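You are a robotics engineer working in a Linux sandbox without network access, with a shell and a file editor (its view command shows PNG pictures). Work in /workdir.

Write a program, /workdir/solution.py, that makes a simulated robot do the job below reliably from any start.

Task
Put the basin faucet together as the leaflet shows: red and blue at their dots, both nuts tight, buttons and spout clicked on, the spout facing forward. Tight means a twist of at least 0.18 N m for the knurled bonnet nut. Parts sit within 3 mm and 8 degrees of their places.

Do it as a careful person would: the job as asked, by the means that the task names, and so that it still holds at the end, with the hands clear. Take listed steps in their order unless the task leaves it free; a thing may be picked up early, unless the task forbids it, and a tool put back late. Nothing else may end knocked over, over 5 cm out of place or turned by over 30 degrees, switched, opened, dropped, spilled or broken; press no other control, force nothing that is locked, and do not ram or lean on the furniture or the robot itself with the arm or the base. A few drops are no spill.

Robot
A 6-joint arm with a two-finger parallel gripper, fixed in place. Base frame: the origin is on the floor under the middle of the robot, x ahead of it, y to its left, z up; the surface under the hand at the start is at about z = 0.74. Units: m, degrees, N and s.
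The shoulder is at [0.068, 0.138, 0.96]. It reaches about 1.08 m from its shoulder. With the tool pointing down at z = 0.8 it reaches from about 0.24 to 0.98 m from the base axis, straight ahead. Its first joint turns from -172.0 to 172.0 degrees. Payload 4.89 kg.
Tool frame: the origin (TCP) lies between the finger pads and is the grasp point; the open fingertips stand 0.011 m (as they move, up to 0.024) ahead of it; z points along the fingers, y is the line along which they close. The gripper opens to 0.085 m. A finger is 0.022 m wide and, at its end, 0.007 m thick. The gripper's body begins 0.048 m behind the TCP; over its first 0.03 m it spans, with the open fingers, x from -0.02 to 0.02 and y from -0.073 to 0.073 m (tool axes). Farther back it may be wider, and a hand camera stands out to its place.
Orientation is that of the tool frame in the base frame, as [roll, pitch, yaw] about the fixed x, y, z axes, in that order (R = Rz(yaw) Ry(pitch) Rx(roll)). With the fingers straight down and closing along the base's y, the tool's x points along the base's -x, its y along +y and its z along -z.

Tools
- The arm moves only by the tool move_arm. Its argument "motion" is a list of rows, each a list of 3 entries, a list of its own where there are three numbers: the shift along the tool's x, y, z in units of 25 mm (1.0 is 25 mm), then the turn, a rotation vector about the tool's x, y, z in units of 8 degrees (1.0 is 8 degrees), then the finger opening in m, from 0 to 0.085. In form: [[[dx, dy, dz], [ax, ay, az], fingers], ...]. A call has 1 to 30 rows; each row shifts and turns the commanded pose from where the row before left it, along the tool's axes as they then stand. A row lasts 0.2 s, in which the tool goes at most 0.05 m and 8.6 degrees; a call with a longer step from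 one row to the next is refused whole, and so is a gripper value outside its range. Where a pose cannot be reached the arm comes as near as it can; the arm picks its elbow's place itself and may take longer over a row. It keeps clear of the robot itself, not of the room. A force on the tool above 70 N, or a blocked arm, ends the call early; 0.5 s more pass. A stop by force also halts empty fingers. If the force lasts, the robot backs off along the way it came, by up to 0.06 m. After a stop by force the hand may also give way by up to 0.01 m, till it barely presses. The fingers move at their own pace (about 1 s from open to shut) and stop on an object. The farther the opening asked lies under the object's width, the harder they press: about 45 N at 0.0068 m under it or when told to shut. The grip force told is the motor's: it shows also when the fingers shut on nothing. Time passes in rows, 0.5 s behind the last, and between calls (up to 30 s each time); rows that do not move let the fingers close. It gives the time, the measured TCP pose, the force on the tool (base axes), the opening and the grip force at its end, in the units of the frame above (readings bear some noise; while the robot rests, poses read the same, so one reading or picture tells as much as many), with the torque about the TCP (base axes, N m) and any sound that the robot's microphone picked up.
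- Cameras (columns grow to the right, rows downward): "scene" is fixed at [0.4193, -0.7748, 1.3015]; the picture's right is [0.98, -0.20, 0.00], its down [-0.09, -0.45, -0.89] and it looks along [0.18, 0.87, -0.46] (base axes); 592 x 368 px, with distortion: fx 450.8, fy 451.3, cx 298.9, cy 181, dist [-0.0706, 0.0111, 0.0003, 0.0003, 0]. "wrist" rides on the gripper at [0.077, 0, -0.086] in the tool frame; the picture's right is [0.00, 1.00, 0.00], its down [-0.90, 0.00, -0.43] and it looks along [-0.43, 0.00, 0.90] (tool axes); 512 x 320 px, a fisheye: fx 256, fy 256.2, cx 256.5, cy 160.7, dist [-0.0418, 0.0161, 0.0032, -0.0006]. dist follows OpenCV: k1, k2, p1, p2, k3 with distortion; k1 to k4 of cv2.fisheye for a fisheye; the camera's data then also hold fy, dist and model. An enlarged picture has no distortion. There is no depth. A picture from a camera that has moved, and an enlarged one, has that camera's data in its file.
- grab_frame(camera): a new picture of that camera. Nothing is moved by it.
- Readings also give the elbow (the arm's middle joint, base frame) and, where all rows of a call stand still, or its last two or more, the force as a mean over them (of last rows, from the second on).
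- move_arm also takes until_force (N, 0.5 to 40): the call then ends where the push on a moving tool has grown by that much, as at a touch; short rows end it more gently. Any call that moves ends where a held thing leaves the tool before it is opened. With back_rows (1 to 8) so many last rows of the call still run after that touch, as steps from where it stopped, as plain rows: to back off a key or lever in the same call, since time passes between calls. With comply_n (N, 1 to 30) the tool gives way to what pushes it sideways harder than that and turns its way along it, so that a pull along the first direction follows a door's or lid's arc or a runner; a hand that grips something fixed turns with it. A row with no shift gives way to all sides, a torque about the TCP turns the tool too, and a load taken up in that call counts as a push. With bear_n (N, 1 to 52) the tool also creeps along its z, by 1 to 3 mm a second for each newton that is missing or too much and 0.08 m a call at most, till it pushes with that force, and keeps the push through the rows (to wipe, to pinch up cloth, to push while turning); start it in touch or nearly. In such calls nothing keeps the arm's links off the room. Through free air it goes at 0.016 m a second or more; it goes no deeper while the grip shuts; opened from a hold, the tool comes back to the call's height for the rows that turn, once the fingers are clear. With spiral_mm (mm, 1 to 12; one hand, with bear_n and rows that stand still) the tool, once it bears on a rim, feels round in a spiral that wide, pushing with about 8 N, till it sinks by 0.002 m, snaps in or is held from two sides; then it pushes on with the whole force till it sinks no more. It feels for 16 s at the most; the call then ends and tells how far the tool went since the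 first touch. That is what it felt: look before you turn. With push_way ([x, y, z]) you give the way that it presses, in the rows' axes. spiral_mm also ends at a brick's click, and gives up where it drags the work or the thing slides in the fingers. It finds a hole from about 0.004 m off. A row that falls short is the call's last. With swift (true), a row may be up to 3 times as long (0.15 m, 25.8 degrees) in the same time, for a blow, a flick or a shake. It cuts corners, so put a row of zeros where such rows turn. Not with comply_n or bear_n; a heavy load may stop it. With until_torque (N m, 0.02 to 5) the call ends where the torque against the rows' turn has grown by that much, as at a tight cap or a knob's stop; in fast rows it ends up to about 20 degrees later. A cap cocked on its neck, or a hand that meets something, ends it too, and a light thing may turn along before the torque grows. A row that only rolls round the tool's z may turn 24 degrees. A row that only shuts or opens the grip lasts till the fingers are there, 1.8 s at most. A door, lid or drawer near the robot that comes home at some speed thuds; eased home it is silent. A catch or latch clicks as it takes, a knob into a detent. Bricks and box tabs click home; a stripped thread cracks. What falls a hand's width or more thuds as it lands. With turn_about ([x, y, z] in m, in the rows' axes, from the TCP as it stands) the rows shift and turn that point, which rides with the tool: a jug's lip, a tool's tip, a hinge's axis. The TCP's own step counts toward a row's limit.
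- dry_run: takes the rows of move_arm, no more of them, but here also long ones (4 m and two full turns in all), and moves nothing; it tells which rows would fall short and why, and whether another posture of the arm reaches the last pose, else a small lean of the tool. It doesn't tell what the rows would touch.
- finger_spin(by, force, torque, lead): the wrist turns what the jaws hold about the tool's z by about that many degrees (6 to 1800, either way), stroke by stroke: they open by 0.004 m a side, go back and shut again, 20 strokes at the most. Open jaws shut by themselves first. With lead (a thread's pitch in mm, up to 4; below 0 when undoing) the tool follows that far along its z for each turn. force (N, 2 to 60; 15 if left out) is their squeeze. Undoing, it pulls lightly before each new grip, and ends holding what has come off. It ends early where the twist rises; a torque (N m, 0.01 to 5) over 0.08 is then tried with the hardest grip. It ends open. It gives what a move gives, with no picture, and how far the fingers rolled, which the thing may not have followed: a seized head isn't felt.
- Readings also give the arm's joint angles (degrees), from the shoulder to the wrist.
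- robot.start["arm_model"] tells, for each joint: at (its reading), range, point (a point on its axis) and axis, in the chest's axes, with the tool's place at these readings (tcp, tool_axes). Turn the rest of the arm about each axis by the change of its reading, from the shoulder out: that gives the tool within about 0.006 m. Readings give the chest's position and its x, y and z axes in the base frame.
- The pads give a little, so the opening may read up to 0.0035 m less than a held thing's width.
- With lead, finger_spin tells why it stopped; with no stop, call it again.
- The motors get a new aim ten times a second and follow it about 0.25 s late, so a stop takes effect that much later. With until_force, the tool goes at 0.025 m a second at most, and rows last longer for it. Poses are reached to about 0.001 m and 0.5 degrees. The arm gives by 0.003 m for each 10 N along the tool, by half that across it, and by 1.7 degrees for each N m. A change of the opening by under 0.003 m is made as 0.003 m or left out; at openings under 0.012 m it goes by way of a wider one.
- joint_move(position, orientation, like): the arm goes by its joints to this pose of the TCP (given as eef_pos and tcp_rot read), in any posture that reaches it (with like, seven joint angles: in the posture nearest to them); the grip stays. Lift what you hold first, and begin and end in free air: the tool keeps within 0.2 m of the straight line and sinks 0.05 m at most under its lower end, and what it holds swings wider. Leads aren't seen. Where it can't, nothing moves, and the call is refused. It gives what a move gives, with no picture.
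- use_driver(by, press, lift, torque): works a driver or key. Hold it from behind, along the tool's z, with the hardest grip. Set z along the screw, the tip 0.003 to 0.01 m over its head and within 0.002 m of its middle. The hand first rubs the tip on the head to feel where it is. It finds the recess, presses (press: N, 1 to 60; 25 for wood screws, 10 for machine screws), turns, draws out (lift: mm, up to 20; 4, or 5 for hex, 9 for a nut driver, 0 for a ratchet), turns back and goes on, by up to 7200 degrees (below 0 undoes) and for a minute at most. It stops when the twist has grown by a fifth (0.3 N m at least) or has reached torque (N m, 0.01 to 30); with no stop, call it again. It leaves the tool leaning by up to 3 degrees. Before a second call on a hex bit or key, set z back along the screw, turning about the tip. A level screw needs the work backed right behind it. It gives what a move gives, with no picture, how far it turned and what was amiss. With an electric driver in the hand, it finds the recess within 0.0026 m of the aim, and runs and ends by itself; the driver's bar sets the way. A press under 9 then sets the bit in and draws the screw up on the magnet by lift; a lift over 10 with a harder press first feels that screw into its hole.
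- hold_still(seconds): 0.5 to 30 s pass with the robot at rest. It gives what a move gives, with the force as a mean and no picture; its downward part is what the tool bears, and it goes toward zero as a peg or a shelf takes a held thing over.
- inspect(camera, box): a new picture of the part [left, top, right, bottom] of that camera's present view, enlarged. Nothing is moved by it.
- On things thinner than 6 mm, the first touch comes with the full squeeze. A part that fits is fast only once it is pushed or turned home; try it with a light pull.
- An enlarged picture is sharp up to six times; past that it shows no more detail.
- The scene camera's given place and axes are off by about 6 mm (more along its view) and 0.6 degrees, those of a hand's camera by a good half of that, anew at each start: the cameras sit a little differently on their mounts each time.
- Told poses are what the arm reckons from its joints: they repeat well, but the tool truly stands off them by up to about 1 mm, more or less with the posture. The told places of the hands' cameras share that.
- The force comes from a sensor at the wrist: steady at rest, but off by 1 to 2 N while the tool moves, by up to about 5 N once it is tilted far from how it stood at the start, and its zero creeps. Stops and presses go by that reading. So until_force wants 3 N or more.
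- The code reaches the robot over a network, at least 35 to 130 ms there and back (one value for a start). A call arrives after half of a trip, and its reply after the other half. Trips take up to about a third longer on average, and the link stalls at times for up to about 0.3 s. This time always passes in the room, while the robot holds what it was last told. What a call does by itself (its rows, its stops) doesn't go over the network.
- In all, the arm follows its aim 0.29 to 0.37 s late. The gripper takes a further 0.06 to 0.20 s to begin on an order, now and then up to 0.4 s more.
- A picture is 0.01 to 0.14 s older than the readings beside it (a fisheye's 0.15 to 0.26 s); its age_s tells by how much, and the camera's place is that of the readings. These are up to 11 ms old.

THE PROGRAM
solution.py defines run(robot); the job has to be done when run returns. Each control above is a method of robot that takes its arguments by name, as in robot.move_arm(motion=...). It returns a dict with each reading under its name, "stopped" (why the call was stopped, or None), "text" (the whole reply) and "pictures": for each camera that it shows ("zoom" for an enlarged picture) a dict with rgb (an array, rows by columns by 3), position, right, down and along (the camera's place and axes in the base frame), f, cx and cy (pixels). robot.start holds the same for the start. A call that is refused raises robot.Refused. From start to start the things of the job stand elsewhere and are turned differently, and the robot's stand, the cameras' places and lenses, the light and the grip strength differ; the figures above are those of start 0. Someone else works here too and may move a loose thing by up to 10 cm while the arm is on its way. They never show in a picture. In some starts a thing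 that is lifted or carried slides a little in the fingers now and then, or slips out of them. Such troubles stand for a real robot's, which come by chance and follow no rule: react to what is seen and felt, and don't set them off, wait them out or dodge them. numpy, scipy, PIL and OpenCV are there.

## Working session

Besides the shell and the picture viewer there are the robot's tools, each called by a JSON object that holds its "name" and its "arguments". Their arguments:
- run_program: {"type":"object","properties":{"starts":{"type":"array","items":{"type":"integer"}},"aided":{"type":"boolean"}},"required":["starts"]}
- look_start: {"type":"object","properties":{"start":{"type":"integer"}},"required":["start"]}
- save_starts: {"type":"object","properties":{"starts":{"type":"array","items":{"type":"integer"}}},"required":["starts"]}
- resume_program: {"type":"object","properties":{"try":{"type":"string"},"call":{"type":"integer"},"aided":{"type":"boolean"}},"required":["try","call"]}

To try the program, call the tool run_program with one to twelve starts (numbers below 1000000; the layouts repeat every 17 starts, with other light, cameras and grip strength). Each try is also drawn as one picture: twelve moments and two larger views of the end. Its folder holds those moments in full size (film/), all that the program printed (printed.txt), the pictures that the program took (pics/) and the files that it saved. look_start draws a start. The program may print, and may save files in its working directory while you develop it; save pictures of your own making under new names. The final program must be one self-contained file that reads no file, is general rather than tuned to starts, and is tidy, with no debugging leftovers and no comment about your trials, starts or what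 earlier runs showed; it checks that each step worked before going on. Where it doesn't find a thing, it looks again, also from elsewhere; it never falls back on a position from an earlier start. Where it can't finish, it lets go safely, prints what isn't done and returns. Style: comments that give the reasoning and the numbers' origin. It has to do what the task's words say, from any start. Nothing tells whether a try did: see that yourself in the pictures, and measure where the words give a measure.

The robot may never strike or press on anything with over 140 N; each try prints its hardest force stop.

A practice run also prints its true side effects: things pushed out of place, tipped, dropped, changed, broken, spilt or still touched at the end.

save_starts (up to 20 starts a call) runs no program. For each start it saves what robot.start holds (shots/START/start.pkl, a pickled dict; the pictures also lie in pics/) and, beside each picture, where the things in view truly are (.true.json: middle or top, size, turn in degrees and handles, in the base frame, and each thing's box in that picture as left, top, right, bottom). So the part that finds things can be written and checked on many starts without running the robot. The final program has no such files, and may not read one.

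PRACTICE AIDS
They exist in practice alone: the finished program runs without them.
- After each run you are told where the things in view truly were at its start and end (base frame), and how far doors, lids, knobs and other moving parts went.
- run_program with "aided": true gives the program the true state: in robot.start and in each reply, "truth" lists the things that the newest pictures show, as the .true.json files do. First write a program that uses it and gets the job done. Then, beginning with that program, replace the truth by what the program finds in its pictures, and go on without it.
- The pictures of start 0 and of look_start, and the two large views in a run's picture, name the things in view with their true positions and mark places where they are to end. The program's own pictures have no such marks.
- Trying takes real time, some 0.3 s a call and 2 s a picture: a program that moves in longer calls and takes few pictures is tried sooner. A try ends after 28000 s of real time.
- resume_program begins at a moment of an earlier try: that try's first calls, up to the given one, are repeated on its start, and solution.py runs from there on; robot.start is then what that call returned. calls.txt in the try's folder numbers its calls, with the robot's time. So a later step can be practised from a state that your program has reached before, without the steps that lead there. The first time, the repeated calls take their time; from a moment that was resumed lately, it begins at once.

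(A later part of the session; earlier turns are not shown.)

```bash
cd /workdir; cat src/g_scout.py src/h_hands.py
```

```text
def travel(arm, room, target):
    """Rise, swing round the first joint over the things on the way, and come down to the target."""
    kinematics, width = arm.kinematics, round(max(arm.opening, arm.width), 3)
    posture = kinematics.solve(target, 0)
    if posture is None:
        raise Setback("a place is out of reach")
    # Turning as the joints would keeps the wrist off its stops, whichever way round that is.
    first, last = np.clip(arm.angles(), *(kinematics.ranges + [1, -1]).T), posture[0]
    ends = np.array([kinematics.polar(arm.aim[:3, 3]), kinematics.polar(target[:3, 3])])

    def swing(ends, share):
        return (shift(kinematics.point(*(ends[0] + share * (ends[1] - ends[0]))))
                @ kinematics.attitude(first + share * (last - first)))

    shares = np.linspace(0, 1, 15)
    direct = np.array([swing(ends, share) for share in shares])
    corners = np.vstack([gripper(width).corners] + ([carry(arm.held.pose, arm.held.shape.corners)] if arm.held else []))
    level = room.top_near(direct[:, :3, 3]) + 0.025 - (direct[:, 2, :3] @ corners.T).min()
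    for higher, inward in sorted(itertools.product((0, 0.05, 0.1, 0.18), (0, 0.03, 0.07, 0.12, 0.2)), key=sum):
        # The arm is freest in the middle of its reach.
        aloft = ends + np.clip(MID_REACH - ends[:, :1], -inward, inward) * X
        way = functools.partial(swing, np.maximum(aloft, [0, -np.inf, level + higher]))
        if all(room.clearance(way(share), width, spare=0) > 0.012 for share in shares):
            step = 0.025 if arm.held else 0.04
            # The arm lags and cuts corners, so it rests for a row at each.
            return arm.move([*straight(arm.aim, way(0), step), way(0), *paced(way, step), way(1),
                             *straight(way(1), target, 0.025)])
    raise Setback("no clear way for the arm")


# ------------------------------------------------------------ looking about

class Scout:
    """Takes the camera round and keeps the world's picture of the things up to date."""

    def __init__(self, arm, world):
        self.arm, self.world, self.lens = arm, world, None

    def view(self, point=None, size=None):
        return View(self.arm.picture(point, size), self.lens, self.arm.tool, round(self.arm.width, 3))

    def survey(self, radius, lean, bearings):
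        """Wide views from an arc 0.33 m over the table, which is above all that stands on it."""
        arm, shots = self.arm, []
        arm.opening = WIDE_OPEN
        for bearing in bearings:
            # On the far left the arm has to keep farther out.
            tools = [shift(arm.kinematics.point(radius + more, bearing, TABLE + 0.33)) @ tool_attitude(bearing, lean)
                     for more in (0, 0.04, 0.08, 0.12)]
            with contextlib.suppress(Setback):  # the views overlap, so one may be missed
                travel(arm, self.world.room(), next(filter(arm.kinematics.solve, tools), tools[0]))
                shots.append((arm.picture(), arm.tool))
        if not shots:
            raise Setback("the camera can't be brought over the table")
        self.lens = self.lens or Lens(table_colour([picture for picture, _ in shots]))
        return [View(picture, self.lens, tool, WIDE_OPEN) for picture, tool in shots]

    def survey_far(self):
        """The back of the table, from those places of an outer arc that lie over it."""
        kinematics, table = self.arm.kinematics, self.world.table
        bearings = kinematics.polar(self.world.things["base"].middle())[1] + np.arange(54, -55, -18)
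        return self.survey(0.72, -12, [bearing for bearing in bearings
                                       if table.at(table.top, kinematics.point(0.72, bearing, TABLE))])

    def look_round(self, point, size, count, hidden_by=()):
        """Close-ups of a point from directions as different as the arm and the room allow."""
        arm, room = self.arm, self.world.room()
        arm.opening, options = WIDE_OPEN, []
        for yaw, lean in itertools.product(range(0, 360, 15), range(-20, 61, 10)):
            attitude = tool_attitude(yaw, lean)
            # The hand stays above the standing spout, the tallest of the things that may not be known yet.
            for distance in (0.3, 0.36):
                tool = shift(point - carry(attitude @ arm.camera, distance * Z)) @ attitude
                if carry(tool, gripper(WIDE_OPEN).corners)[:, 2].min() > TABLE + 0.145:
                    if room.clearance(tool, WIDE_OPEN) > 0.025:
                        options.append((tool, (tool @ arm.camera)[:3, 2], arm.kinematics.solve(tool)[0][5]))
                    break
        # What stands within 0.02 m of the point is its seat, which hides a part only partly.
        options = [o for o in options
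                   if first_hit(hidden_by, point - 0.3 * o[1], o[1][None], 4 * MM)[0] > 0.28] or options
        # Views 45 degrees apart place a point well enough; past that, the least turning of the wrist decides.
        roll = arm.angles()[5]
        chosen = sorted(options, key=lambda o: angle(o[1], -Z) + 0.1 * abs(o[2] - roll))[:1]
        while len(chosen) < min(count, len(options)):
            chosen.append(max(options, key=lambda o: min(45 if count < 4 else 90, *(angle(o[1], c[1]) for c in chosen))
                              - 0.05 * abs(o[2] - roll)))
        views = []
        for tool, _, _ in sorted(chosen, key=lambda o: o[2] * np.sign(-roll)):
            with contextlib.suppress(Setback):  # the other views will do
                travel(arm, room, tool)
                views.append(self.view(point, size))
        if not views:
            raise Setback("the camera can't be brought there")
        return views

    def find_base(self):
        """Find the base and, on it, how the camera sits on the hand. Returns the wide views taken."""
        # The scene camera is set up to look at the work, so the search starts where its axis meets the table.
        scene = camera_pose(self.arm.robot.start["pictures"]["scene"])
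        focus = scene[:3, 3] + scene[:3, 2] * (TABLE - scene[2, 3]) / scene[2, 2]
        bearing, views = self.arm.kinematics.polar(focus)[1], []
        for radius, offsets in ((0.48, np.arange(-54, 55, 18)), (0.6, np.arange(63, -64, -18))):
            views += self.survey(radius, 0, bearing + offsets)
            table = Table(views, focus)
            score, base = base_guess(views, table)
            if score < LIKELY:
                continue
            table.mark_clutter(base, [base])
            self.world.table, self.world.things["base"] = table, base
            close = self.look_round(base.middle(), 0.28, 7)
            base = calibrate(close + best_views(views, base.middle()), base)
            if quality(close, base, []) > LIKELY:
                self.world.things["base"] = base
                return views
        raise Setback("the faucet's base is not to be seen")

    def open_up(self):
        """Find the base, map the table and take stock of the kit."""
        world = self.world
        views = self.find_base()
        views += self.survey_far()
        world.table = Table(views, world.things["base"].middle())
        self.search(views, "rest")
        world.table.mark_clutter(world.things["base"], world.others())
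        # The spout is hard to see against the leaflet and is the worst obstacle, so it gets more views.
        world.last_seen["spout"] = world.things.get("rest", world.things["base"]).middle()
        views += self.look_round(world.last_seen["spout"], 0.4, 5)
        doubtful = self.search_all(views, KIT)
        for name in doubtful:
            with contextlib.suppress(Setback):  # it is sought again when its turn comes
                self.locate(name)

    def search_all(self, views, names, radius=np.inf):
        """Seek these things and return those that remain in doubt.

        One piece of chrome is easily taken for another. So the clear finds come
        first: they explain patches that the others might be drawn to.
        """
        for least in (SURE, FAINT):
            missing = [name for name in names if name not in self.world.things]
            scores = {name: self.search(views, name, least, radius)
                      for name in missing if name != "spout" or least < SURE}
        return [name for name, score in scores.items() if score < (SURE if name == "spout" else LIKELY)]

    def search(self, views, name, least=FAINT, radius=np.inf):
        """Seek a thing on what the others leave unexplained, and note it if its quality is the least asked.

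        One that has been seen before may have fallen; it is sought within radius of where it was.
        """
        world, table = self.world, self.world.table
        others, part, rest = world.others(), KIT.get(name), world.things.get("rest")
        if name == "rest":
            score, body = find_rest(views, table, others)
        elif part is SPOUT:
            score, body = find_spout(views, table, world.last_seen[name], others)
        else:
            fallen = name in world.last_seen
            reach = np.linalg.norm((table.grid - world.kinematics.shoulder)[..., :2], axis=-1)
            away = np.linalg.norm((table.grid - world.last_seen.get(name, table.grid))[..., :2], axis=-1)
            free = table.top & (reach < 1.15) & (away < radius) & ~footprint(others, table.grid, 0.002)
            spots = patches(views, table.grid + min(1.5 * part.middle[2], 0.04) * Z, part.mark, part.size, free, 4)
            if fallen:  # it lies lower then, and its chrome may mirror anything
                paint = GREY | WOOD | BRASS | BLACK if part.mark == GREY else part.mark
                low = patches(views, table.grid + part.size / 3 * Z, paint, part.size, free, 4)
                spots += [spot for spot in low if all(np.linalg.norm((spot - other)[:2]) > 0.01 for other in spots)]
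            if fallen and part.mark != GREY:  # on the chrome plate only a colour stands out
                plate = footprint([world.things["base"]], table.grid, 0) & ~footprint(world.others("base"), table.grid, 0)
                spots += patches(views, table.grid + (PLATE * MM + part.size / 4) * Z, part.mark, part.size,
                                 plate & (away < radius), 4)
            score, body = find_part(views, part, spots, others, fallen)
            if part is ROD and rest:
                in_holder = refit(views, [Body(ROD, rest.pose @ shift(np.r_[HOLDER, 12] * MM))], others)
                score, body = best_of([(score, body), in_holder])
        if score > least:
            world.things[name] = body
        return score

    def confirm(self, name):
        """Look closely at a part where it is thought to be, and place it exactly. Tells whether it is there."""
        world = self.world
        body, others = world.things[name], world.others(name)
        part, middle = body.shape, body.middle()
        if part is SPOUT:
            views = self.look_round(middle, 0.24, 6)
            # Its two ends look so much alike that even a good fit may have them swapped.
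            found = best_of([best_fit(views, [body], others, ANY_WAY, 6 * MM),
                             find_spout(views, world.table, middle, others)])
        else:
            views = self.look_round(middle, 2 * part.radius + 0.04, 2, others)
            found = refit(views, spun(body), others, 4 * MM)
            if found[0] < max(SURE, credible(part)) or not upright(found[1]) or ends_swapped(views, found[1], others):
                views += self.look_round(middle, 2 * part.radius + 0.04, 4, others)
                body = best_of([refit(views, [found[1]], others), find_part(views, part, [middle], others, True)])[1]
                found = refit(views, spun(flipped(body) if ends_swapped(views, body, others) else body), others)
        there = found[0] > credible(part)
        if there:
            world.things[name] = found[1]
        return there

    def locate(self, name):
        """Seek a part where it was, then round about there, then all over the table. Tells whether it was found."""
        world = self.world
        if name in world.things:
            world.last_seen[name] = world.things[name].middle()
            if self.confirm(name):
                return True
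        base = world.things["base"].middle()
        last_seen = world.last_seen.setdefault(name, base)
        for attempt in range(3):
            world.things.pop(name, None)
            if attempt == 1:
                bearing = self.arm.kinematics.polar(base)[1]
                views = self.survey(0.48, 0, bearing + np.arange(-54, 55, 18)) + self.survey_far()
            else:
                views = self.look_round(np.r_[last_seen[:2], TABLE + 0.02], 0.24 if attempt else 0.36, 5)
            self.search_all(views, [*self.forget_moved(views), name], np.inf if attempt == 1 else 0.2)
            if name in world.things and self.confirm(name):
                return True
        world.things.pop(name, None)
        return False

    def forget_moved(self, views):
        """Drop the loose things that these views no longer show at their places, and return their names."""
        world, moved = self.world, []
        for name, body in world.things.items():
            near = best_views(views, body.middle())
            if name != "base" and name not in world.mounted and len(near) > 2:
                moved += [name] * bool(refit(near, [body], world.others(name))[0] < FAINT)
        world.last_seen.update((name, world.things.pop(name).middle()) for name in moved)
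        return moved


# ------------------------------------------------------------ handling parts

# pose is the tool's in the part's frame; opening is the fingers' on their way to it.
Grip = namedtuple("Grip", "pose width opening cost working")
APPROACH = 0.05  # the hand comes to a grip, and leaves it, along the fingers for so far


def openings(width):
    """The fingers pass 9 mm from a part; where that is too wide, 4 mm."""
    return [(round(width + 0.018, 3), 0), (round(width + 0.008, 3), 0.4)]


def from_above(fingertips, width, step, openings):
    """Grips along a part's axis, all round it in steps of so many degrees."""
    return [Grip(shift((fingertips + fingertip(width)) * Z) @ tool_attitude(spin), width, opening, cost, True)
            for opening, cost in openings for spin in range(0, 360, step)]


def working_grips(part):
    hold = part.holds[0]
    return from_above(part.fingertips, hold.width, hold.step, openings(hold.width))


def other_grips(part, places):
    """Grips from any side in which the hand comes from above, and clears the table, at all these places."""
    grips = []
    offsets = np.array(list(itertools.product((0, -6, 6), (3, 5, 8, 12, 16)))) * MM
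    for hold in part.holds:
        way = hold.end - hold.start
        line = hold.start + spaced(0, 1, MM / np.linalg.norm(way))[:, None] * way
        closed, tip = gripper(round(hold.width, 3)), fingertip(hold.width)
        # A point of the hold's line comes to lie on the pad: so far aside, and so far from the fingertips.
< truncated lines 267-270 >
...es_along(unit(way)) @ tool_attitude(spin, pitch)[:3, :3]
            tilts = np.array([angle(place[:3, :3] @ axes[:, 2], -Z) for place in places])
            slants = np.array([abs(place[2, :3] @ axes[:, 1]) for place in places])
            if tilts.max() > 62 or slants.max() > 0.55:
                continue
            origins = on_line - on_pad @ axes.T
            local = (line - origins[:, None]) @ axes
            # Contact counts in full where it lies 4 mm or more inside the pad's edges.
            inside = np.minimum(0.011 - abs(local[..., 0]), 0.015 - abs(tip - 0.015 - local[..., 2]))
            contact = np.clip(inside / (4 * MM), 0, 1).sum(1)
            fingers = origins[:, None] + closed.corners[:FINGER_CORNERS] @ axes.T
            lowest = np.min([carry(place, fingers)[..., 2].min(1) for place in places], 0) - TABLE
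            lever = np.linalg.norm(on_line - part.middle, axis=1)
            costs = 6 / (contact + 0.1) + 8 * lever + ((tilts / 55) ** 2).sum() + 2 * slants.sum()
            costs[(lowest < np.maximum(1.2 * MM, 0.012 * slants.max())) | (contact < 3)] = np.inf
            # Part of a long hold may be hemmed in, so each 12 mm of it offers its best grip.
            for stretch in np.array_split(np.arange(len(costs)), max(1, len(line) // 12)):
                for index in sorted(stretch, key=costs.item)[:4]:
                    place = pose(axes, origins[index])
                    # A pad's edge that rides up on a bend by as little as 1 mm tips the part by some degrees.
                    near = np.vstack([part.skin[::5], part.skin[abs(part.skin - on_line[index]).max(1) < 0.018]])
                    if costs[index] < np.inf and Body(closed, place).distance(near).min() > -0.3 * MM:
                        grips += [Grip(place, hold.width, opening, costs[index] + cost, False)
                                  for opening, cost in openings(hold.width)]
                        break
    return sorted(grips, key=lambda grip: grip.cost)


def access(room, tool, grip):
    """What it costs to come to a grip or to leave it: the less room, the more; inf if there is none."""
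    if room.kinematics.solve(tool) is None:
        return np.inf
    cost = 0
    for place, width in ((tool, round(grip.width, 3)), (tool, grip.opening),
                         (tool @ shift(-APPROACH / 2 * Z), grip.opening), (tool @ shift(-APPROACH * Z), grip.opening),
                         (shift(APPROACH * Z) @ tool, round(grip.width, 3))):
        clearance = room.clearance(place, width)
        if clearance < 2 * MM:
            return np.inf
        cost += 0.5 * (1 - clearance / room.AMPLE) ** 4
    return cost


def likeness(tool, other):
    """1 for two poses in which the fingers stand alike, fading over 20 mm or 20 degrees."""
    apart = abs(inverse(tool) @ other) - np.eye(4)
    return np.exp(-((apart / [0.5, 0.5, 0.5, 0.02]) ** 2).sum())


Plan = namedtuple("Plan", "cost grip goal")


class Hands:
    """Takes parts up, sees how they lie in the fingers, and puts them down."""

    def __init__(self, arm, world, scout):
        self.arm, self.world, self.scout = arm, world, scout
        self.grip = None  # the last one taken
        self.taken = self.lifted = None  # the tool's poses at that grip and after the lift from it
        self.failed = []  # the tool's poses at grips that came to nothing

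    def plan(self, name, grips, goals, finally_at=None):
        """The best way to take a part and to bring it to one of the goals (pose and cost), or None.

        With finally_at, the wrist must be able to turn the part on from the goal to that pose.
        """
        body, room, solve = self.world.things[name], self.world.room(name), self.arm.kinematics.solve
        best = Plan(np.inf, None, None)
        for grip in grips:
            if grip.cost >= best.cost:
                break
            tool = body.pose @ grip.pose
            cost = grip.cost + access(room, tool, grip) + sum(likeness(tool, failed) for failed in self.failed)
            if cost >= best.cost:
                continue
            roll = solve(tool)[0][5]
            cost += abs(roll - self.arm.angles()[5]) / 900
            rolls = {index: posture[0][5] for index, (goal, _) in enumerate(goals)
                     if (posture := solve(goal @ grip.pose))}
            if finally_at is not None:
                last = solve(finally_at @ grip.pose)
                rolls = {index: there for index, there in rolls.items() if last and abs(last[0][5] - there) < 180}
            reachable = [(cost + goals[index][1] + abs(there - roll) / 900, index) for index, there in rolls.items()]
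            for so_far, index in sorted(reachable)[:8]:
                goal = goals[index][0]
                if so_far < best.cost and (total := so_far + access(room, goal @ grip.pose, grip)) < best.cost:
                    best = Plan(total, grip, goal)
        return best if best.grip else None

    def close_on(self, name, grip):
        """Go to a part, check that it is still there, and close the fingers on it."""
        arm, world = self.arm, self.world
        body = world.things[name]
        tool = body.pose @ grip.pose
        self.grip, arm.opening = grip, grip.opening
        self.failed.append(tool)
        travel(arm, world.room(), tool @ shift(-APPROACH * Z))
        view = self.scout.view(body.middle(), 2 * body.shape.radius + 0.02)
        score, seen = best_fit([view], [body], world.others(name), freedom((3, 3, 0), (0, 0, 0)), 3 * MM)
        if score < 0.8 * LIKELY or np.linalg.norm(seen.middle() - body.middle()) > 4 * MM:
            raise Setback("it is no longer where it was seen")
        if arm.feel(tool, 7) or np.linalg.norm((arm.tool - tool)[:3, 3]) > 3 * MM:
            raise Setback("the fingers met something on their way")
        # 7 mm under a rigid part's width gives the full squeeze; the soft seal gives way by as much.
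        arm.grip(grip.width - 7 * MM)
        if body.shape is not SEAL and not -4 * MM < arm.width - grip.width < 1 * MM:
            raise Setback("the fingers did not close on it")
        # The fingers centre the part between them; the other ways it lies as the tool came to stand.
        arm.held = body.at(shift((inverse(arm.tool) @ tool)[:3, 3] * [1, 0, 1]) @ inverse(grip.pose))
        self.taken, self.lifted = tool, shift(APPROACH * Z) @ tool
        del world.things[name], self.failed[-1]

    def lift(self, plumb):
        """Raise the held part; unless plumb, at the slant that best frees it from what it leans on."""
        arm, room, way = self.arm, self.world.room(), Z
        if not plumb:
            ways = [Z] + [unit(Z + slant * out) for slant in (0.4, 1) for out in circle(1, 1)]
            width = round(arm.width, 3)

            def freeness(way):
                tools = [shift(way * far) @ arm.tool for far in np.linspace(0.01, APPROACH, 5)]
                return 0.02 * way[2] + sum(min(room.distance(arm.held.at(tool @ arm.held.pose)),
                                               room.clearance(tool, width), 8 * MM) for tool in tools)
            way = max(ways, key=freeness)
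        self.lifted = shift(APPROACH * way) @ arm.aim
        if arm.feel(self.lifted, 14):
            raise Setback("it is caught on something")

    def check_held(self):
        """See how the part lies in the fingers: it may have slid or swung between the pads."""
        arm, others, axes = self.arm, self.world.others(), self.arm.tool[:3, :3]
        shape = squeezed_seal(arm.held.pose[1, :3]) if arm.held.shape is SEAL else arm.held.shape
        body = Body(shape, self.held_pose())
        if shape is SPOUT:  # from so near, a picture of all of it would be too coarse
            views = [self.scout.view(carry(body.pose, end), 0.075) for end in SPOUT_ENDS]
        else:
            views = [self.scout.view(body.middle(), 2 * shape.radius + 0.025)]
        play = freedom((0.3, 0.2, 0.3), (0.3, 0, 0.3) if not self.grip.working else (0, 0, 0), axes)
        score, seen = best_fit(views, [body], others, play, 2 * MM)
        # Its weight can only slide it down between the pads, and swing the lopsided spout about them.
        pads, closing = carry(arm.tool, (fingertip(arm.width) - 6 * MM) * Z), axes[:, 1]
        sinking = unit(closing[2] * closing - Z)
        swings = (0, -7, 7, -16, 16) if shape is SPOUT else (0,)
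        # A slide along the line of sight can't be told from one picture; it will be felt.
        slides = (0, 3, 6, 10) if angle(sinking, pads - views[0].eye) > 20 else (0,)
        free = np.column_stack([play, np.r_[sinking, 0, 0, 0] * max(slides) / 3 * MM,
                                np.r_[np.cross(closing, body.middle() - pads), closing] * np.radians(max(swings) / 3)])
        guesses = [body.at(shift(slid * MM * sinking) @ about(pads, turn(closing, swung)) @ body.pose)
                   for slid in slides for swung in swings]
        moved_score, moved = best_fit(views, guesses, others, free, 3 * MM)
        if max(score, moved_score) < 0.8 * FAINT:
            raise Setback("it can't be made out in the fingers")
        # One picture misjudges depth by 2 mm and tilt by 4 degrees, so only more than that is believed.
        change = untwist(inverse(seen.pose) @ moved.pose)
        if moved_score > max(score + 0.07, LIKELY) and (np.linalg.norm(moved.middle() - seen.middle()) > 2 * MM
                                                        or np.linalg.norm(change[3:]) > np.radians(4)):
            seen = moved
        arm.held = arm.held.at(inverse(arm.tool) @ seen.pose)

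    def held_pose(self):
        return self.arm.tool @ self.arm.held.pose

    def over(self, goal, height):
        """The tool's pose that has the held part so high over a goal."""
        return shift(height * Z) @ goal @ inverse(self.arm.held.pose)

    def hover(self, goal, height):
        """Carry the held part to so high over a goal, and set it right there by a look."""
        travel(self.arm, self.world.room(), self.over(goal, height))
        self.check_held()
        self.arm.move(straight(self.arm.aim, self.over(goal, height), 0.01))

    def let_go(self, name, place=None):
        """Open and withdraw. place is where the part comes to lie, if not just as it was last seen in the fingers."""
        arm = self.arm
        self.world.things[name], arm.held = arm.held.at(self.held_pose() if place is None else place), None
        arm.grip(self.grip.opening)
        self.withdraw()

    def touch(self, place, grip):
        """Bring the empty fingertips down on top of the part at this place, as the grip tells."""
        self.grip, tool = grip, place @ grip.pose
        travel(self.arm, self.world.room(), shift(APPROACH * Z) @ tool)
        self.arm.grip(grip.opening)
        if not self.arm.feel(shift(-4 * MM * Z) @ tool, 5, 2 * MM):
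            raise Setback("the fingertips do not feel it")

    def withdraw(self):
        self.arm.feel(self.arm.aim @ shift(-APPROACH * Z), 12)

    def clear(self, name):
        """After a setback, get the hand empty and clear; a part that is still in it goes back the way it came."""
        arm = self.arm
        if arm.held:
            arm.unload()
            arm.feel(shift(APPROACH * Z) @ arm.aim, 14)
            try:
                travel(arm, self.world.room(), self.lifted)
            except Setback:
                if not arm.held:
                    raise
                # With no way back, it is set down on what lies below.
                arm.feel(shift(-(height_of(arm.fingertips()) - 2) * MM * Z) @ arm.aim, 4, 2 * MM)
                return self.let_go(name)
            arm.feel(self.taken, 4, 2 * MM)
            self.let_go(name, self.taken @ inverse(self.grip.pose))
        elif arm.opening < WIDE_OPEN:
            arm.unload()
            arm.grip(max(arm.width, self.grip.opening))
            self.withdraw()

    def set_aside(self, name):
        """Move a part that is too far, hemmed in or the wrong way up to a free spot, and right it."""
        body = self.world.things[name]
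        part, spot = body.shape, self.world.free_spot(name, body.middle())
        if part is SPOUT:
            on_side = [turn(X, 90), turn(X, -90)]
        else:
            on_side = [lying(part)[0] @ spin for spin in yaws(360, 30)]
        # What fell on the base is gripped as if it lay on the table, with 1 mm more room under the fingers.
        raised = floor_under(body.middle(), self.world.others(name)) - TABLE
        lowered = shift(-(raised + MM) * Z) @ body.pose if raised and part is not SPOUT else body.pose
        # The hand tilts by 60 degrees at most, so what is upside down is first laid on its side. Tilted
        # fingertips may reach past a small part; it then has to be let go a little over the table.
        choices = [on_side] if part in (SPOUT, ROD) else [[np.eye(4)]] + [on_side] * (not upright(body))
        for attitudes, floor in itertools.product(choices, (TABLE, TABLE + 4 * MM, TABLE + 8 * MM)):
            plans = []
            for attitude in attitudes:
                place = resting(part, attitude, spot, floor).pose
                goals = [(about(spot, yaw) @ place, 0) for yaw in yaws(360, 30)]
                plans.append(self.plan(name, other_grips(part, [lowered, place]), goals))
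            if plan := min(filter(None, plans), key=lambda plan: plan.cost, default=None):
                self.close_on(name, plan.grip)
                self.lift(plumb=False)
                self.hover(plan.goal, 0.025)
                self.arm.feel(self.over(plan.goal, -APPROACH), 4, 2 * MM)
                return self.let_go(name, resting(part, pose(plan.goal[:3, :3]), spot).pose)
        self.drag_clear(name)

    def drag_clear(self, name):
        """Draw a hemmed-in part out into the open, with the shut fingertips bearing lightly on its top."""
        arm, room, body = self.arm, self.world.room(name), self.world.things[name]
        skin = body.skin()
        top = skin[skin[:, 2] > skin[:, 2].max() - MM].mean(0)
        way = max(circle(1, 0.3), key=lambda way: sum(room.distance(body.at(shift(far * MM * way) @ body.pose))
                                                      for far in (5, 10, 20, 40)))
        # The fingertips are 22 mm wide, so they still bear on the top when they keep 8 mm off to the open side.
        grips = [Grip(inverse(body.pose) @ shift(top + aside * MM * way + fingertip(0) * Z) @ tool_attitude(yaw),
                      0, 0, aside / 20, False) for aside in (0, 4, 8) for yaw in range(0, 360, 15)]
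        plan = self.plan(name, grips, [(shift(0.04 * way) @ body.pose, 0)])
        if not plan:
            raise Setback("there is no way to take hold of it")
        self.touch(body.pose, plan.grip)
        arm.bear(5, straight(arm.aim, shift(0.04 * way) @ arm.aim, 2 * MM))
        self.world.things[name] = body.at(plan.goal)
        self.withdraw()
```

```bash
cd /workdir; cat src/e_arm.py src/f_world.py src/b_things.py
```

```text
# ----------------------------------------------------------------- the arm

DOWN = pose(np.diag([-1.0, 1, -1]))  # the tool's attitude with the fingers straight down
WIDE_OPEN = 0.085
MID_REACH = 0.62  # half way between the nearest and the farthest that the arm reaches on the table


def tool_attitude(yaw, lean=0):
    """With yaw along the arm the camera is on the robot's side; lean tips the fingers toward it."""
    return turn(Z, yaw) @ DOWN @ turn(Y, lean)


def blend(start, end, share):
    """The pose that lies so far along the straight way between two."""
    swivel = untwist(inverse(start) @ end) * [0, 0, 0, share, share, share]
    return shift(share * (end - start)[:3, 3]) @ start @ twist(swivel)


def paced(way, step):
    """Poses along way(0..1), so close that each is one row of move_arm."""
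    count = 1
    while True:
        poses = [way(share) for share in np.linspace(0, 1, count + 1)]
        moves = np.array([untwist(inverse(a) @ b) for a, b in zip(poses, poses[1:])])
        excess = (np.linalg.norm(moves.reshape(-1, 2, 3), axis=2) / [step, np.radians(8)]).max()
        if excess <= 1:
            return poses[1:]
        count = int(count * excess) + 1


def straight(start, end, step):
    return paced(functools.partial(blend, start, end), step)


class Kinematics:
    """The arm's postures with the elbow up, from the lengths in the robot's own model."""

    def __init__(self, start):
        model = start["arm_model"]
        points, axes, tcp = (np.array(model[key]) for key in ("point", "axis", "tcp"))
        across, ahead = unit(axes[1]), np.array(model["tool_axes"][2])
        self.shoulder = start["chest position"] + points[0]
        self.upper, self.fore = np.linalg.norm(np.cross(np.diff(points[2:5], axis=0), across), axis=1)
        self.hand = (tcp - points[5]) @ ahead
        wrist = tcp - self.hand * ahead
        self.offset, self.neck = (wrist - points[0]) @ across, (points[4] - wrist) @ unit(axes[5])
        # Swung far left or folded tight, the arm would meet the robot's body; stretched, it is singular.
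        self.ranges = np.delete(model["range"], 2, axis=0)
        self.ranges[0, 1], self.ranges[2], self.ranges[4] = 124, (8, 152), (20, 160)

    def solve(self, tool, spare=4):
        """The joint angles, with spare degrees to their stops, and points along forearm and wrist; or None."""
        x, ahead = tool[:3, 0], tool[:3, 2]
        wrist = tool[:3, 3] - self.hand * ahead - self.shoulder
        if np.hypot(*wrist[:2]) < 2 * self.offset:
            return None
        pan = np.arctan2(wrist[1], wrist[0]) - np.arcsin(self.offset / np.hypot(*wrist[:2]))
        out, across = np.array([[np.cos(pan), np.sin(pan), 0], [-np.sin(pan), np.cos(pan), 0]])
        neck = unit(np.cross(across, ahead))
        knuckle = wrist + self.neck * neck
        reach, height = knuckle @ out, knuckle[2]
        cosine = (reach ** 2 + height ** 2 - self.upper ** 2 - self.fore ** 2) / (2 * self.upper * self.fore)
        if abs(cosine) > 1:
            return None
        bend = np.arccos(cosine)
        lift = np.arctan2(reach, height) - np.arctan2(self.fore * np.sin(bend), self.upper + self.fore * cosine)
        angles = np.degrees([pan, lift, bend, lift + bend - np.arctan2(neck[2], -neck @ out),
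                             np.arccos(ahead @ across), np.arctan2(np.cross(neck, x) @ ahead, neck @ x)])
        # The farther left the arm swings, the less it may lean back toward the body, as dry_run tells.
        if ((angles - spare < self.ranges[:, 0]).any() or (angles + spare > self.ranges[:, 1]).any()
                or angles[1] - spare < np.interp(angles[0], (70, 124), (-14, 8))):
            return None
        elbow = self.upper * (np.sin(lift) * out + np.cos(lift) * Z)
        chain = [elbow, knuckle - self.offset * across, knuckle, wrist]
        return angles, self.shoulder + np.vstack([np.linspace(a, b, 6) for a, b in zip(chain, chain[1:])])

    @staticmethod
    def attitude(angles):
        pan, lift, bend, pitch, swivel, roll = angles
        return turn(Z, pan) @ turn(Y, lift + bend - pitch) @ turn(X, 90 - swivel) @ DOWN @ turn(Z, roll)

    def polar(self, point):
        """A point's distance from the first joint's axis, its bearing from there and its height."""
        return np.array([np.hypot(*(point - self.shoulder)[:2]), heading(point - self.shoulder), point[2]])

    def point(self, radius, bearing, height):
        return np.r_[self.shoulder[:2], height] + radius * turn(Z, bearing)[:3, 0]


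class Arm:
    """The robot's controls in terms of poses.

    The rows of move_arm add up on a commanded pose that is never told, and the
    tool sticks up to 0.6 mm and 0.3 degrees off it. So that pose, the aim, is
    tracked here and corrected by the readings with a Kalman filter.
    """

    def __init__(self, robot):
        self.robot, self.kinematics = robot, Kinematics(robot.start)
        self.opening = WIDE_OPEN
        self.held = None  # the part in the fingers, as a body in the tool frame
        self.clicked = False  # whether a click has been heard since this was last cleared
        self.note(robot.start, resync=True)
        self.fisheye = robot.start["pictures"]["wrist"]
        self.camera = inverse(self.tool) @ camera_pose(self.fisheye)

    def note(self, reply, resync=False):
        self.reply, self.width = reply, reply["grip_width"]
        self.force = np.array(reply["ft_force"])
        self.clicked |= any(word in str(reply.get("heard")) for word in ("snap", "click"))
        self.tool = pose(Rotation.from_euler("xyz", reply["tcp_rot"], degrees=True).as_matrix(), reply["eef_pos"])
        if resync:
            self.aim, self.doubt = self.tool, np.diag(np.repeat([1 * MM, 0.006], 3) ** 2)

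    def angles(self):
        return np.delete(self.reply["joint angles"], 2)

    def correct_aim(self, travelled):
        # An error in the aim's turn becomes one of position as the tool travels.
        growth = np.eye(6)
        growth[:3, 3:] = np.cross(travelled, np.eye(3))
        self.doubt = growth @ self.doubt @ growth.T + np.diag(np.repeat([0.1 * MM, 0.0003], 3) ** 2)
        surprise = np.r_[(self.tool - self.aim)[:3, 3], untwist(self.tool @ inverse(self.aim))[3:]]
        # Over 2 mm or 1 degree is more than sticking explains: the aim has been lost.
        self.doubt += np.diag(surprise ** 2 * (abs(surprise) > np.repeat([2 * MM, 0.017], 3)))
        gain = self.doubt @ np.linalg.inv(self.doubt + np.diag(np.repeat([0.5 * MM, 0.004], 3) ** 2))
        change = gain @ surprise
        self.aim = pose((twist(change) @ self.aim)[:3, :3], self.aim[:3, 3] + change[:3])
        self.doubt -= gain @ self.doubt

    def follow(self, poses, steer=True, **options):
        """Go through the poses, one a row. Returns why the robot stopped early, or None."""
        while poses:
            # A correction of the aim may have made the first step too long for one row.
            poses = straight(self.aim, poses[0], 0.045) + poses[1:]
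            stretch = [self.aim, *poses[:30]]
            moves = [untwist(inverse(a) @ b) for a, b in zip(stretch, stretch[1:])]
            rows = [[(move[:3] / 0.025).tolist(), (np.degrees(move[3:]) / 8).tolist(), float(self.opening)]
                    for move in moves]
            reply = self.robot.move_arm(motion=rows, **options)
            self.aim, bearing = stretch[-1], "bear_n" in options
            stopped = reply["stopped"] or "out of reach" in reply["text"] and "a place is out of reach"
            self.note(reply, resync=bool(stopped) or bearing)
            if not stopped:
                poses = poses[30:]
                if steer and not bearing:
                    self.correct_aim((stretch[-1] - stretch[0])[:3, 3])
            elif "left the tool" in stopped and self.held:
                self.held = None
                raise Setback("it slipped out of the fingers")
            elif "left the tool" in stopped and not bearing:
                # Fingers that have only pushed a part are told of its leaving too; they go on.
                poses = poses[np.argmin([abs(place - self.aim).sum() for place in poses[:30]]):]
            elif "out of reach" in stopped:
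                raise Setback(stopped)
            else:
                return stopped
        return None

    def move(self, poses):
        """Go through free air; a stop there is a setback."""
        if stopped := self.follow(poses):
            raise Setback(stopped)

    def feel(self, target, force, step=4 * MM):
        """Go straight toward the target till something pushes back so hard. Tells whether it did.

        The stop comes a row and a half late, which adds 5 N for each mm of step.
        """
        return bool(self.follow(straight(self.aim, target, step), steer=False, until_force=force))

    def bear(self, force, poses=None, **options):
        """Push straight down with that force, for two seconds or while going through the poses."""
        self.follow(poses or [self.aim] * 10, bear_n=force, push_way=(-self.aim[2, :3]).tolist(), **options)

    def unload(self):
        """Back the aim out of what is pressed; the arm gives 3 mm for each 10 N, half that sideways."""
        self.follow([shift(self.force * [0.15, 0.15, 0.3] * MM) @ self.aim], steer=False)
        self.note(self.reply, resync=True)

    def fingertips(self):
        return carry(self.tool, fingertip(self.width) * Z)

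    def grip(self, opening):
        self.opening = opening
        self.follow([self.aim], steer=False)

    def picture(self, point=None, size=None):
        """An enlarged picture, size wide at that point; without a point, the widest square one."""
        box = [96, 0, 416, 320]
        if point is not None:
            local = carry(inverse(self.tool @ self.camera), point)
            tilt = np.radians(angle(local, Z))
            bent = tilt * np.polyval([*self.fisheye["dist"][::-1], 1], tilt ** 2)
            middle = [self.fisheye["cx"], self.fisheye["cy"]] + self.fisheye["f"] * bent * unit(local[:2])
            # A box of 64 pixels is enlarged a little past the six times at which it stays sharp.
            half = np.clip(self.fisheye["f"] * size / 2 / np.linalg.norm(local), 32, 160)
            middle = np.clip(middle, half, [512 - half, 320 - half])
            box = np.r_[middle - half, middle + half].astype(int).tolist()
        # Pictures are up to 0.26 s older than the readings, so the arm has to be at rest.
        self.note(self.robot.hold_still(seconds=0.5))
        return self.robot.inspect(camera="wrist", box=box)["pictures"]["zoom"]


# ------------------------------------------------- what stands where

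class Table:
    """A map of the work surface: where it is bare, and how high the clutter behind it may stand."""

    def __init__(self, views, centre):
        self.grid = square(np.r_[centre[:2], TABLE], 0.85)
        seen = np.any([view.paint_at(self.grid) & GREEN for view in views], 0)
        self.bare = cv2.morphologyEx(np.uint8(seen), cv2.MORPH_OPEN, disc(0.02)) > 0
        wide = cv2.findNonZero(cv2.morphologyEx(np.uint8(self.bare), cv2.MORPH_OPEN, disc(0.06)))
        if wide is None:
            raise Setback("no table in sight")
        self.top = cv2.fillConvexPoly(np.uint8(self.bare * 0), cv2.convexHull(wide), 1) > 0
        self.rise = np.zeros(self.bare.shape)

    def at(self, layer, points):
        cells = ((points - self.grid[0, 0])[..., :2] / CELL + 0.5).astype(int).clip(0, len(layer) - 1)
        return layer[cells[..., 1], cells[..., 0]]

    def mark_clutter(self, base, known):
        """What is neither bare, nor known, nor as small as a part is the leaflet, a box or the wall."""
        strange = np.uint8(~self.bare & ~footprint(known, self.grid, 0.025))
        clutter = cv2.morphologyEx(strange, cv2.MORPH_OPEN, disc(0.07))
        self.top &= cv2.dilate(clutter, disc(0.02)) == 0
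        # The leaflet leans back at some 55 degrees and is 0.27 m high, like the tallest of the rest.
        back = base.pose[:3, 1]
        behind = (clutter > 0) & ((self.grid - base.middle()) @ back > 0)
        depth = np.cumprod([self.at(behind, self.grid - way * back) for way in np.arange(0, 0.17, CELL)], 0).sum(0)
        self.rise = np.minimum(depth * CELL * np.tan(np.radians(62)), 0.3)

    def gap(self, points):
        """How high the points stand over the table and the clutter."""
        return points[..., 2] - TABLE - self.at(self.rise, points)


class Room:
    """The things that the arm has to keep clear of, as a cloud of points over the table's map."""

    AMPLE = 0.03  # more room than this isn't told apart

    def __init__(self, kinematics, table, bodies):
        self.kinematics, self.table = kinematics, table
        self.points = np.vstack([body.skin() for body in bodies] + [[0, 0, 0]])
        self.tree = cKDTree(self.points, balanced_tree=False)

    def gap(self, points):
        return (self.table.gap(points) if self.table else points[..., 2] - TABLE).min()

    def distance(self, body):
        """From a body to the nearest thing."""
        local = carry(inverse(body.pose), self.points)
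        low, high = body.shape.corners.min(0) - self.AMPLE, body.shape.corners.max(0) + self.AMPLE
        near = local[((local > low) & (local < high)).all(1)]
        return body.shape.distance(near).min(initial=self.AMPLE)

    def clearance(self, tool, width, spare=4):
        """The least room round hand and forearm at a pose; below 0 where they touch or don't reach."""
        posture = self.kinematics.solve(tool, spare)
        hand = Body(gripper(width), tool)
        corners = carry(tool, hand.shape.corners)
        # The fingers alone may come close to the table.
        if posture is None or self.gap(corners[:FINGER_CORNERS]) < 0.5 * MM:
            return -1
        # Forearm and wrist are under 0.055 m in radius.
        links = min(self.tree.query(posture[1], distance_upper_bound=0.1)[0].min(), self.gap(posture[1])) - 0.055
        least = min(links, self.gap(corners[FINGER_CORNERS:]))
        return least if least < 0 else min(least, self.distance(hand))

    def top_near(self, places):
        """The height of the tallest thing within 0.14 m of these places, to allow for one that was moved."""
        apart = cKDTree(places[:, :2]).query(self.points[:, :2], distance_upper_bound=0.14)[0]
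        return self.points[np.isfinite(apart), 2].max(initial=TABLE)


class World:
    """The things by name, as last seen. Parts that are in the hand or lost have no entry."""

    def __init__(self, kinematics):
        self.kinematics, self.table, self.things, self.mounted = kinematics, None, {}, set()
        self.last_seen = {}  # where to begin the search for a lost part

    def others(self, *names):
        return [body for name, body in self.things.items() if name not in names]

    def room(self, *without):
        return Room(self.kinematics, self.table, self.others(*without))

    def free_spot(self, name, near):
        """A place for a part with bare table all round, well within reach and not far from near."""
        table = self.table
        free = table.top & ~footprint(self.others(name), table.grid, 0.01)
        space = cv2.distanceTransform(np.uint8(free), cv2.DIST_L2, 5) * CELL
        reach = np.linalg.norm((table.grid - self.kinematics.shoulder)[..., :2], axis=-1)
        away = np.linalg.norm(table.grid - near, axis=-1)
        score = np.minimum(space, 0.12) - np.maximum(abs(reach - MID_REACH) - 0.12, 0) - 0.04 * away
        return table.grid[np.unravel_index(score.argmax(), score.shape)]


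# -------------------------------------------------------------- the things
# Each part has its origin in the middle of its foot and z along its axis.

# A line in a part on which both pads can bear, the part's width across it, and
# the steps in degrees in which the closing direction can go round that line.
Hold = namedtuple("Hold", "start end width step")


class Part(Shape):
    """A piece of the kit.

    mark is the paint by which it is first noticed and the size of that patch;
    period is the turn about z after which it is the same again (0: it is round);
    fingertips is their height on it in the working grip, from above on the first hold.
    """

    def __init__(self, solids, mark, period, holds, fingertips, grain=1):
        super().__init__(solids, grain)
        self.mark, self.size, self.period, self.fingertips = mark[0], mark[1] * MM, period, fingertips * MM
        self.holds = [Hold(np.array(a) * MM, np.array(b) * MM, width * MM, step) for a, b, width, step in holds]


def upright_hold(low, high, width, step=15):
    return (0, 0, low), (0, 0, high), width, step


def bevelled(radius, low, high, bevel, paint, rims=(0, 1), at=(0, 0), bore=0, underbore=0):
    """A cylinder whose upper edge is cut off at 45 degrees, with the holes in its top and its foot."""
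    return [drum(radius, low, high - bevel, paint, at, rims=rims, bore=underbore),
            drum(radius, high - bevel, high, paint, at, taper=-bevel, rims=(1,), bore=bore)]


def cartridge(colour):
    """A body with a coloured band, a neck, a square stem for the handle and a pin for the button."""
    solids = [drum(9.9, 0, 4.3, 0, rims=(0,)), drum(9.9, 4.3, 16.2, colour), drum(9.9, 16.2, 20.7, BRASS, rims=(1,)),
              *bevelled(7, 20.7, 37.1, 1.3, BRASS), box((-4.4, 4.4), (-4.4, 4.4), (37.1, 52.3), BRASS),
              *bevelled(2.9, 52.3, 60, 1.5, BRASS)]
    return Part(solids, (BRASS, 16), 90, [upright_hold(38, 52, 8.8, 90), upright_hold(1, 20, 19.8)], 39)


def handle():
    """A square hub with a square hole and four arms that end in knobs."""
    solids = [box((-10.3, 10.3), (-10.3, 10.3), (0, 15.4), GREY)._replace(bore=5.5 * MM),
              box((-5, 5), (-5, 5), (14, 15.4), 0, rims=(1,))]
    for way in (X, Y, -X, -Y):
        a, b, c, d, e = (reach * way + 8 * Z for reach in (10, 20.3, 23, 25.5, 28.4))
        solids += [bar(a, b, 3.6, GREY, rims=()), bar(b, c, 3.4, GREY, taper=2.1, rims=()),
                   bar(c, d, 5.5, GREY), bar(d, e, 5.5, GREY, taper=-3, rims=(1,))]
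    return Part(solids, (GREY, 40), 90, [upright_hold(5.5, 10.5, 56.8, 90)], 2)


def spout():
    """A tube that rises from its socket, runs 98 mm along x and turns down to the nozzle."""
    quarter = np.linspace(0, np.pi / 2, 5)
    line = ([(0, 0, 26.8)] + [(25.7 - 25.7 * np.cos(a), 0, 61.5 + 25.7 * np.sin(a)) for a in quarter]
            + [(82.1 + 15.7 * np.sin(a), 0, 71.5 + 15.7 * np.cos(a)) for a in quarter] + [(97.8, 0, 55.3)])
    solids = [*bevelled(14.8, 0, 26.8, 3.2, GREY, underbore=11.6), drum(12.1, 43.7, 55.3, GREY, at=(97.8, 0)),
              *(bar(a, b, 11.3, GREY, rims=()) for a, b in zip(line, line[1:]))]
    holds = [upright_hold(31, 66, 22.6, 180), upright_hold(31, 66, 22.6), ((23, 0, 87.2), (84, 0, 87.2), 22.6, 15)]
    return Part(solids, (GREY, 23), 360, holds, 36, grain=2)


# The base has x from the left socket to the right one and its front at -y.
SOCKETS = ((-100, 0), (100, 0))
DOTS = ((-100, -38), (100, -38))
POST, GUIDE = (0, -6), (0, 27)
PLATE = 30  # the top of its chrome plate


def base():
    solids = [box((-150, 150), (-44.5, 44.5), (0, 20), WOOD, rims=()),
              box((-128, 128), (-30, 36), (20, PLATE), GREY, rims=()),
              box((-172, 172), (-11, 11), (0, 6), 0, rims=()),
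              drum(16, 30, 34, 0, at=POST, rims=()), *bevelled(9, 34, 60, 2, BRASS, at=POST, rims=(1,)),
              drum(6.7, 30, 53.6, 0, at=GUIDE, rims=(1,))]
    for socket, dot in zip(SOCKETS, DOTS):
        solids += [*bevelled(14.3, 30, 54.4, 0.9, BRASS, rims=(), at=socket, bore=12),
                   drum(4.6, 20, 21, RED | BLUE, at=dot, rims=(1,))]
    return Shape(solids, grain=1)


BASE = base()
HOLDER = (-83.5, 0)  # where the lift rod stands on the spout rest
REST = Shape([box((-94.6, 94.6), (-29.8, 29.8), (0, 11.5), WOOD),
              box((27.8, 57), (-21.8, 21.8), (11.5, 55.2), WOOD, rims=(1,)),
              drum(8.1, 11.5, 32, GREY, at=HOLDER, rims=(1,)), drum(9.1, 11.5, 29.5, GREY, at=(-55.5, 0), rims=(1,))],
             grain=3)
CARTRIDGE = {colour: cartridge(colour) for colour in (RED, BLUE)}
BUTTON = {colour: Part(bevelled(9, 0, 10.8, 2.1, colour), (colour, 18), 0, [upright_hold(0, 8.7, 18)], 2)
          for colour in (RED, BLUE)}
NUT = Part([drum(17.7, 0, 12, BRASS, rims=(0,), bore=14.5), drum(17.7, 12, 15.4, BRASS, rims=(1,), bore=7.6)],
           (BRASS, 36), 0, [upright_hold(0, 15.4, 36.4)], 3, grain=1.5)
COVER = Part(bevelled(21.9, 0, 40.2, 2, GREY, bore=7.7, underbore=19.5), (GREY, 40), 0,
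             [upright_hold(0, 38, 43.7)], 22, grain=1.5)
HANDLE = handle()
SEAL = Part([drum(15.5, 0, 8, BLACK, bore=9.5)], (BLACK, 30), 0, [upright_hold(0, 8, 31)], 1.5)
SPOUT = spout()
SPAN = np.array([0.049, 0, 0.087])  # the middle of the spout's level run
SPOUT_ENDS = np.array([[0, 0, 0.02], [0.098, 0, 0.06]])
ROD = Part([drum(2, 0, 65.5, GREY, rims=(0,)), drum(4.9, 65.5, 67.5, GREY, taper=2, rims=(0,)),
            *bevelled(6.9, 67.5, 81.5, 2.2, GREY)], (GREY, 14), 0, [upright_hold(67.5, 79, 13.7)], 64)

# These parts have much the same outline both ways up; the rim of a small hole tells their ends apart.
TELLTALES = {part: Shape([drum(radius, height - 0.1, height, 0, rims=(1,))], grain=0.5) for part, radius, height
             in ((NUT, 7.6, 15.4), (COVER, 7.7, 40.2), (BUTTON[RED], 3.3, 0), (BUTTON[BLUE], 3.3, 0))}

# Large things come first: once found, they explain patches that small ones might be taken for.
KIT = {"spout": SPOUT, "lift rod": ROD, "hot cover": COVER, "cold cover": COVER, "hot nut": NUT, "cold nut": NUT,
       "hot cartridge": CARTRIDGE[RED], "cold cartridge": CARTRIDGE[BLUE], "hot button": BUTTON[RED],
       "cold button": BUTTON[BLUE], "seal": SEAL, "hot handle": HANDLE, "cold handle": HANDLE}


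def squeezed_seal(closing):
    """The seal as it looks between pads that close along this direction: 24 mm wide, but as long as before."""
    return Shape([drum(12, 0, 8, BLACK, at=side * np.cross(closing, Z)[:2], bore=6) for side in (-3.5, 3.5)])


PADS = Shape([box((-10.6, 10.6), (side * 42.5, side * 44.2), (-25.7, 11.7), 0) for side in (-1, 1)], grain=1)


def fingertip(width):
    """How far the fingertips stand ahead of the TCP; they swing on links 57 mm long."""
    return 0.011 + 0.94 * (np.sqrt(0.0571 ** 2 - (width / 2 - 0.0049) ** 2) - 0.043)


@functools.lru_cache
def gripper(width):
    """The gripper in the tool frame: two wedge-shaped fingers, knuckles, links, palm, coupling, camera and wrist."""
    half, tip = width / 2 / MM, fingertip(width) / MM
    span = max(half + 31, 64)
    limbs = [(x, half, half + thickness, tip - 37, tip - back)
             for x, thickness, back in ((11, 7.5, 0), (7.5, 15, 3), (9, 20, 10), (11, 25, 22))]
    limbs += [(14, half, half + 30, tip - 50, tip - 36), (20, 8, span, -50, tip - 50)]
    return Shape([*(box((-x, x), (side * inner, side * outer), zs, 0) for x, inner, outer, *zs in limbs for side in (-1, 1)),
                  box((-20, 20), (-span, span), (-100, -48), 0), drum(42, -150, -70, 0),
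                  box((30, 105), (-22, 22), (-135, -72), 0), drum(45, -290, -150, 0)])


FINGER_CORNERS = 64  # so many of the gripper's corners, the first, belong to its fingers
```

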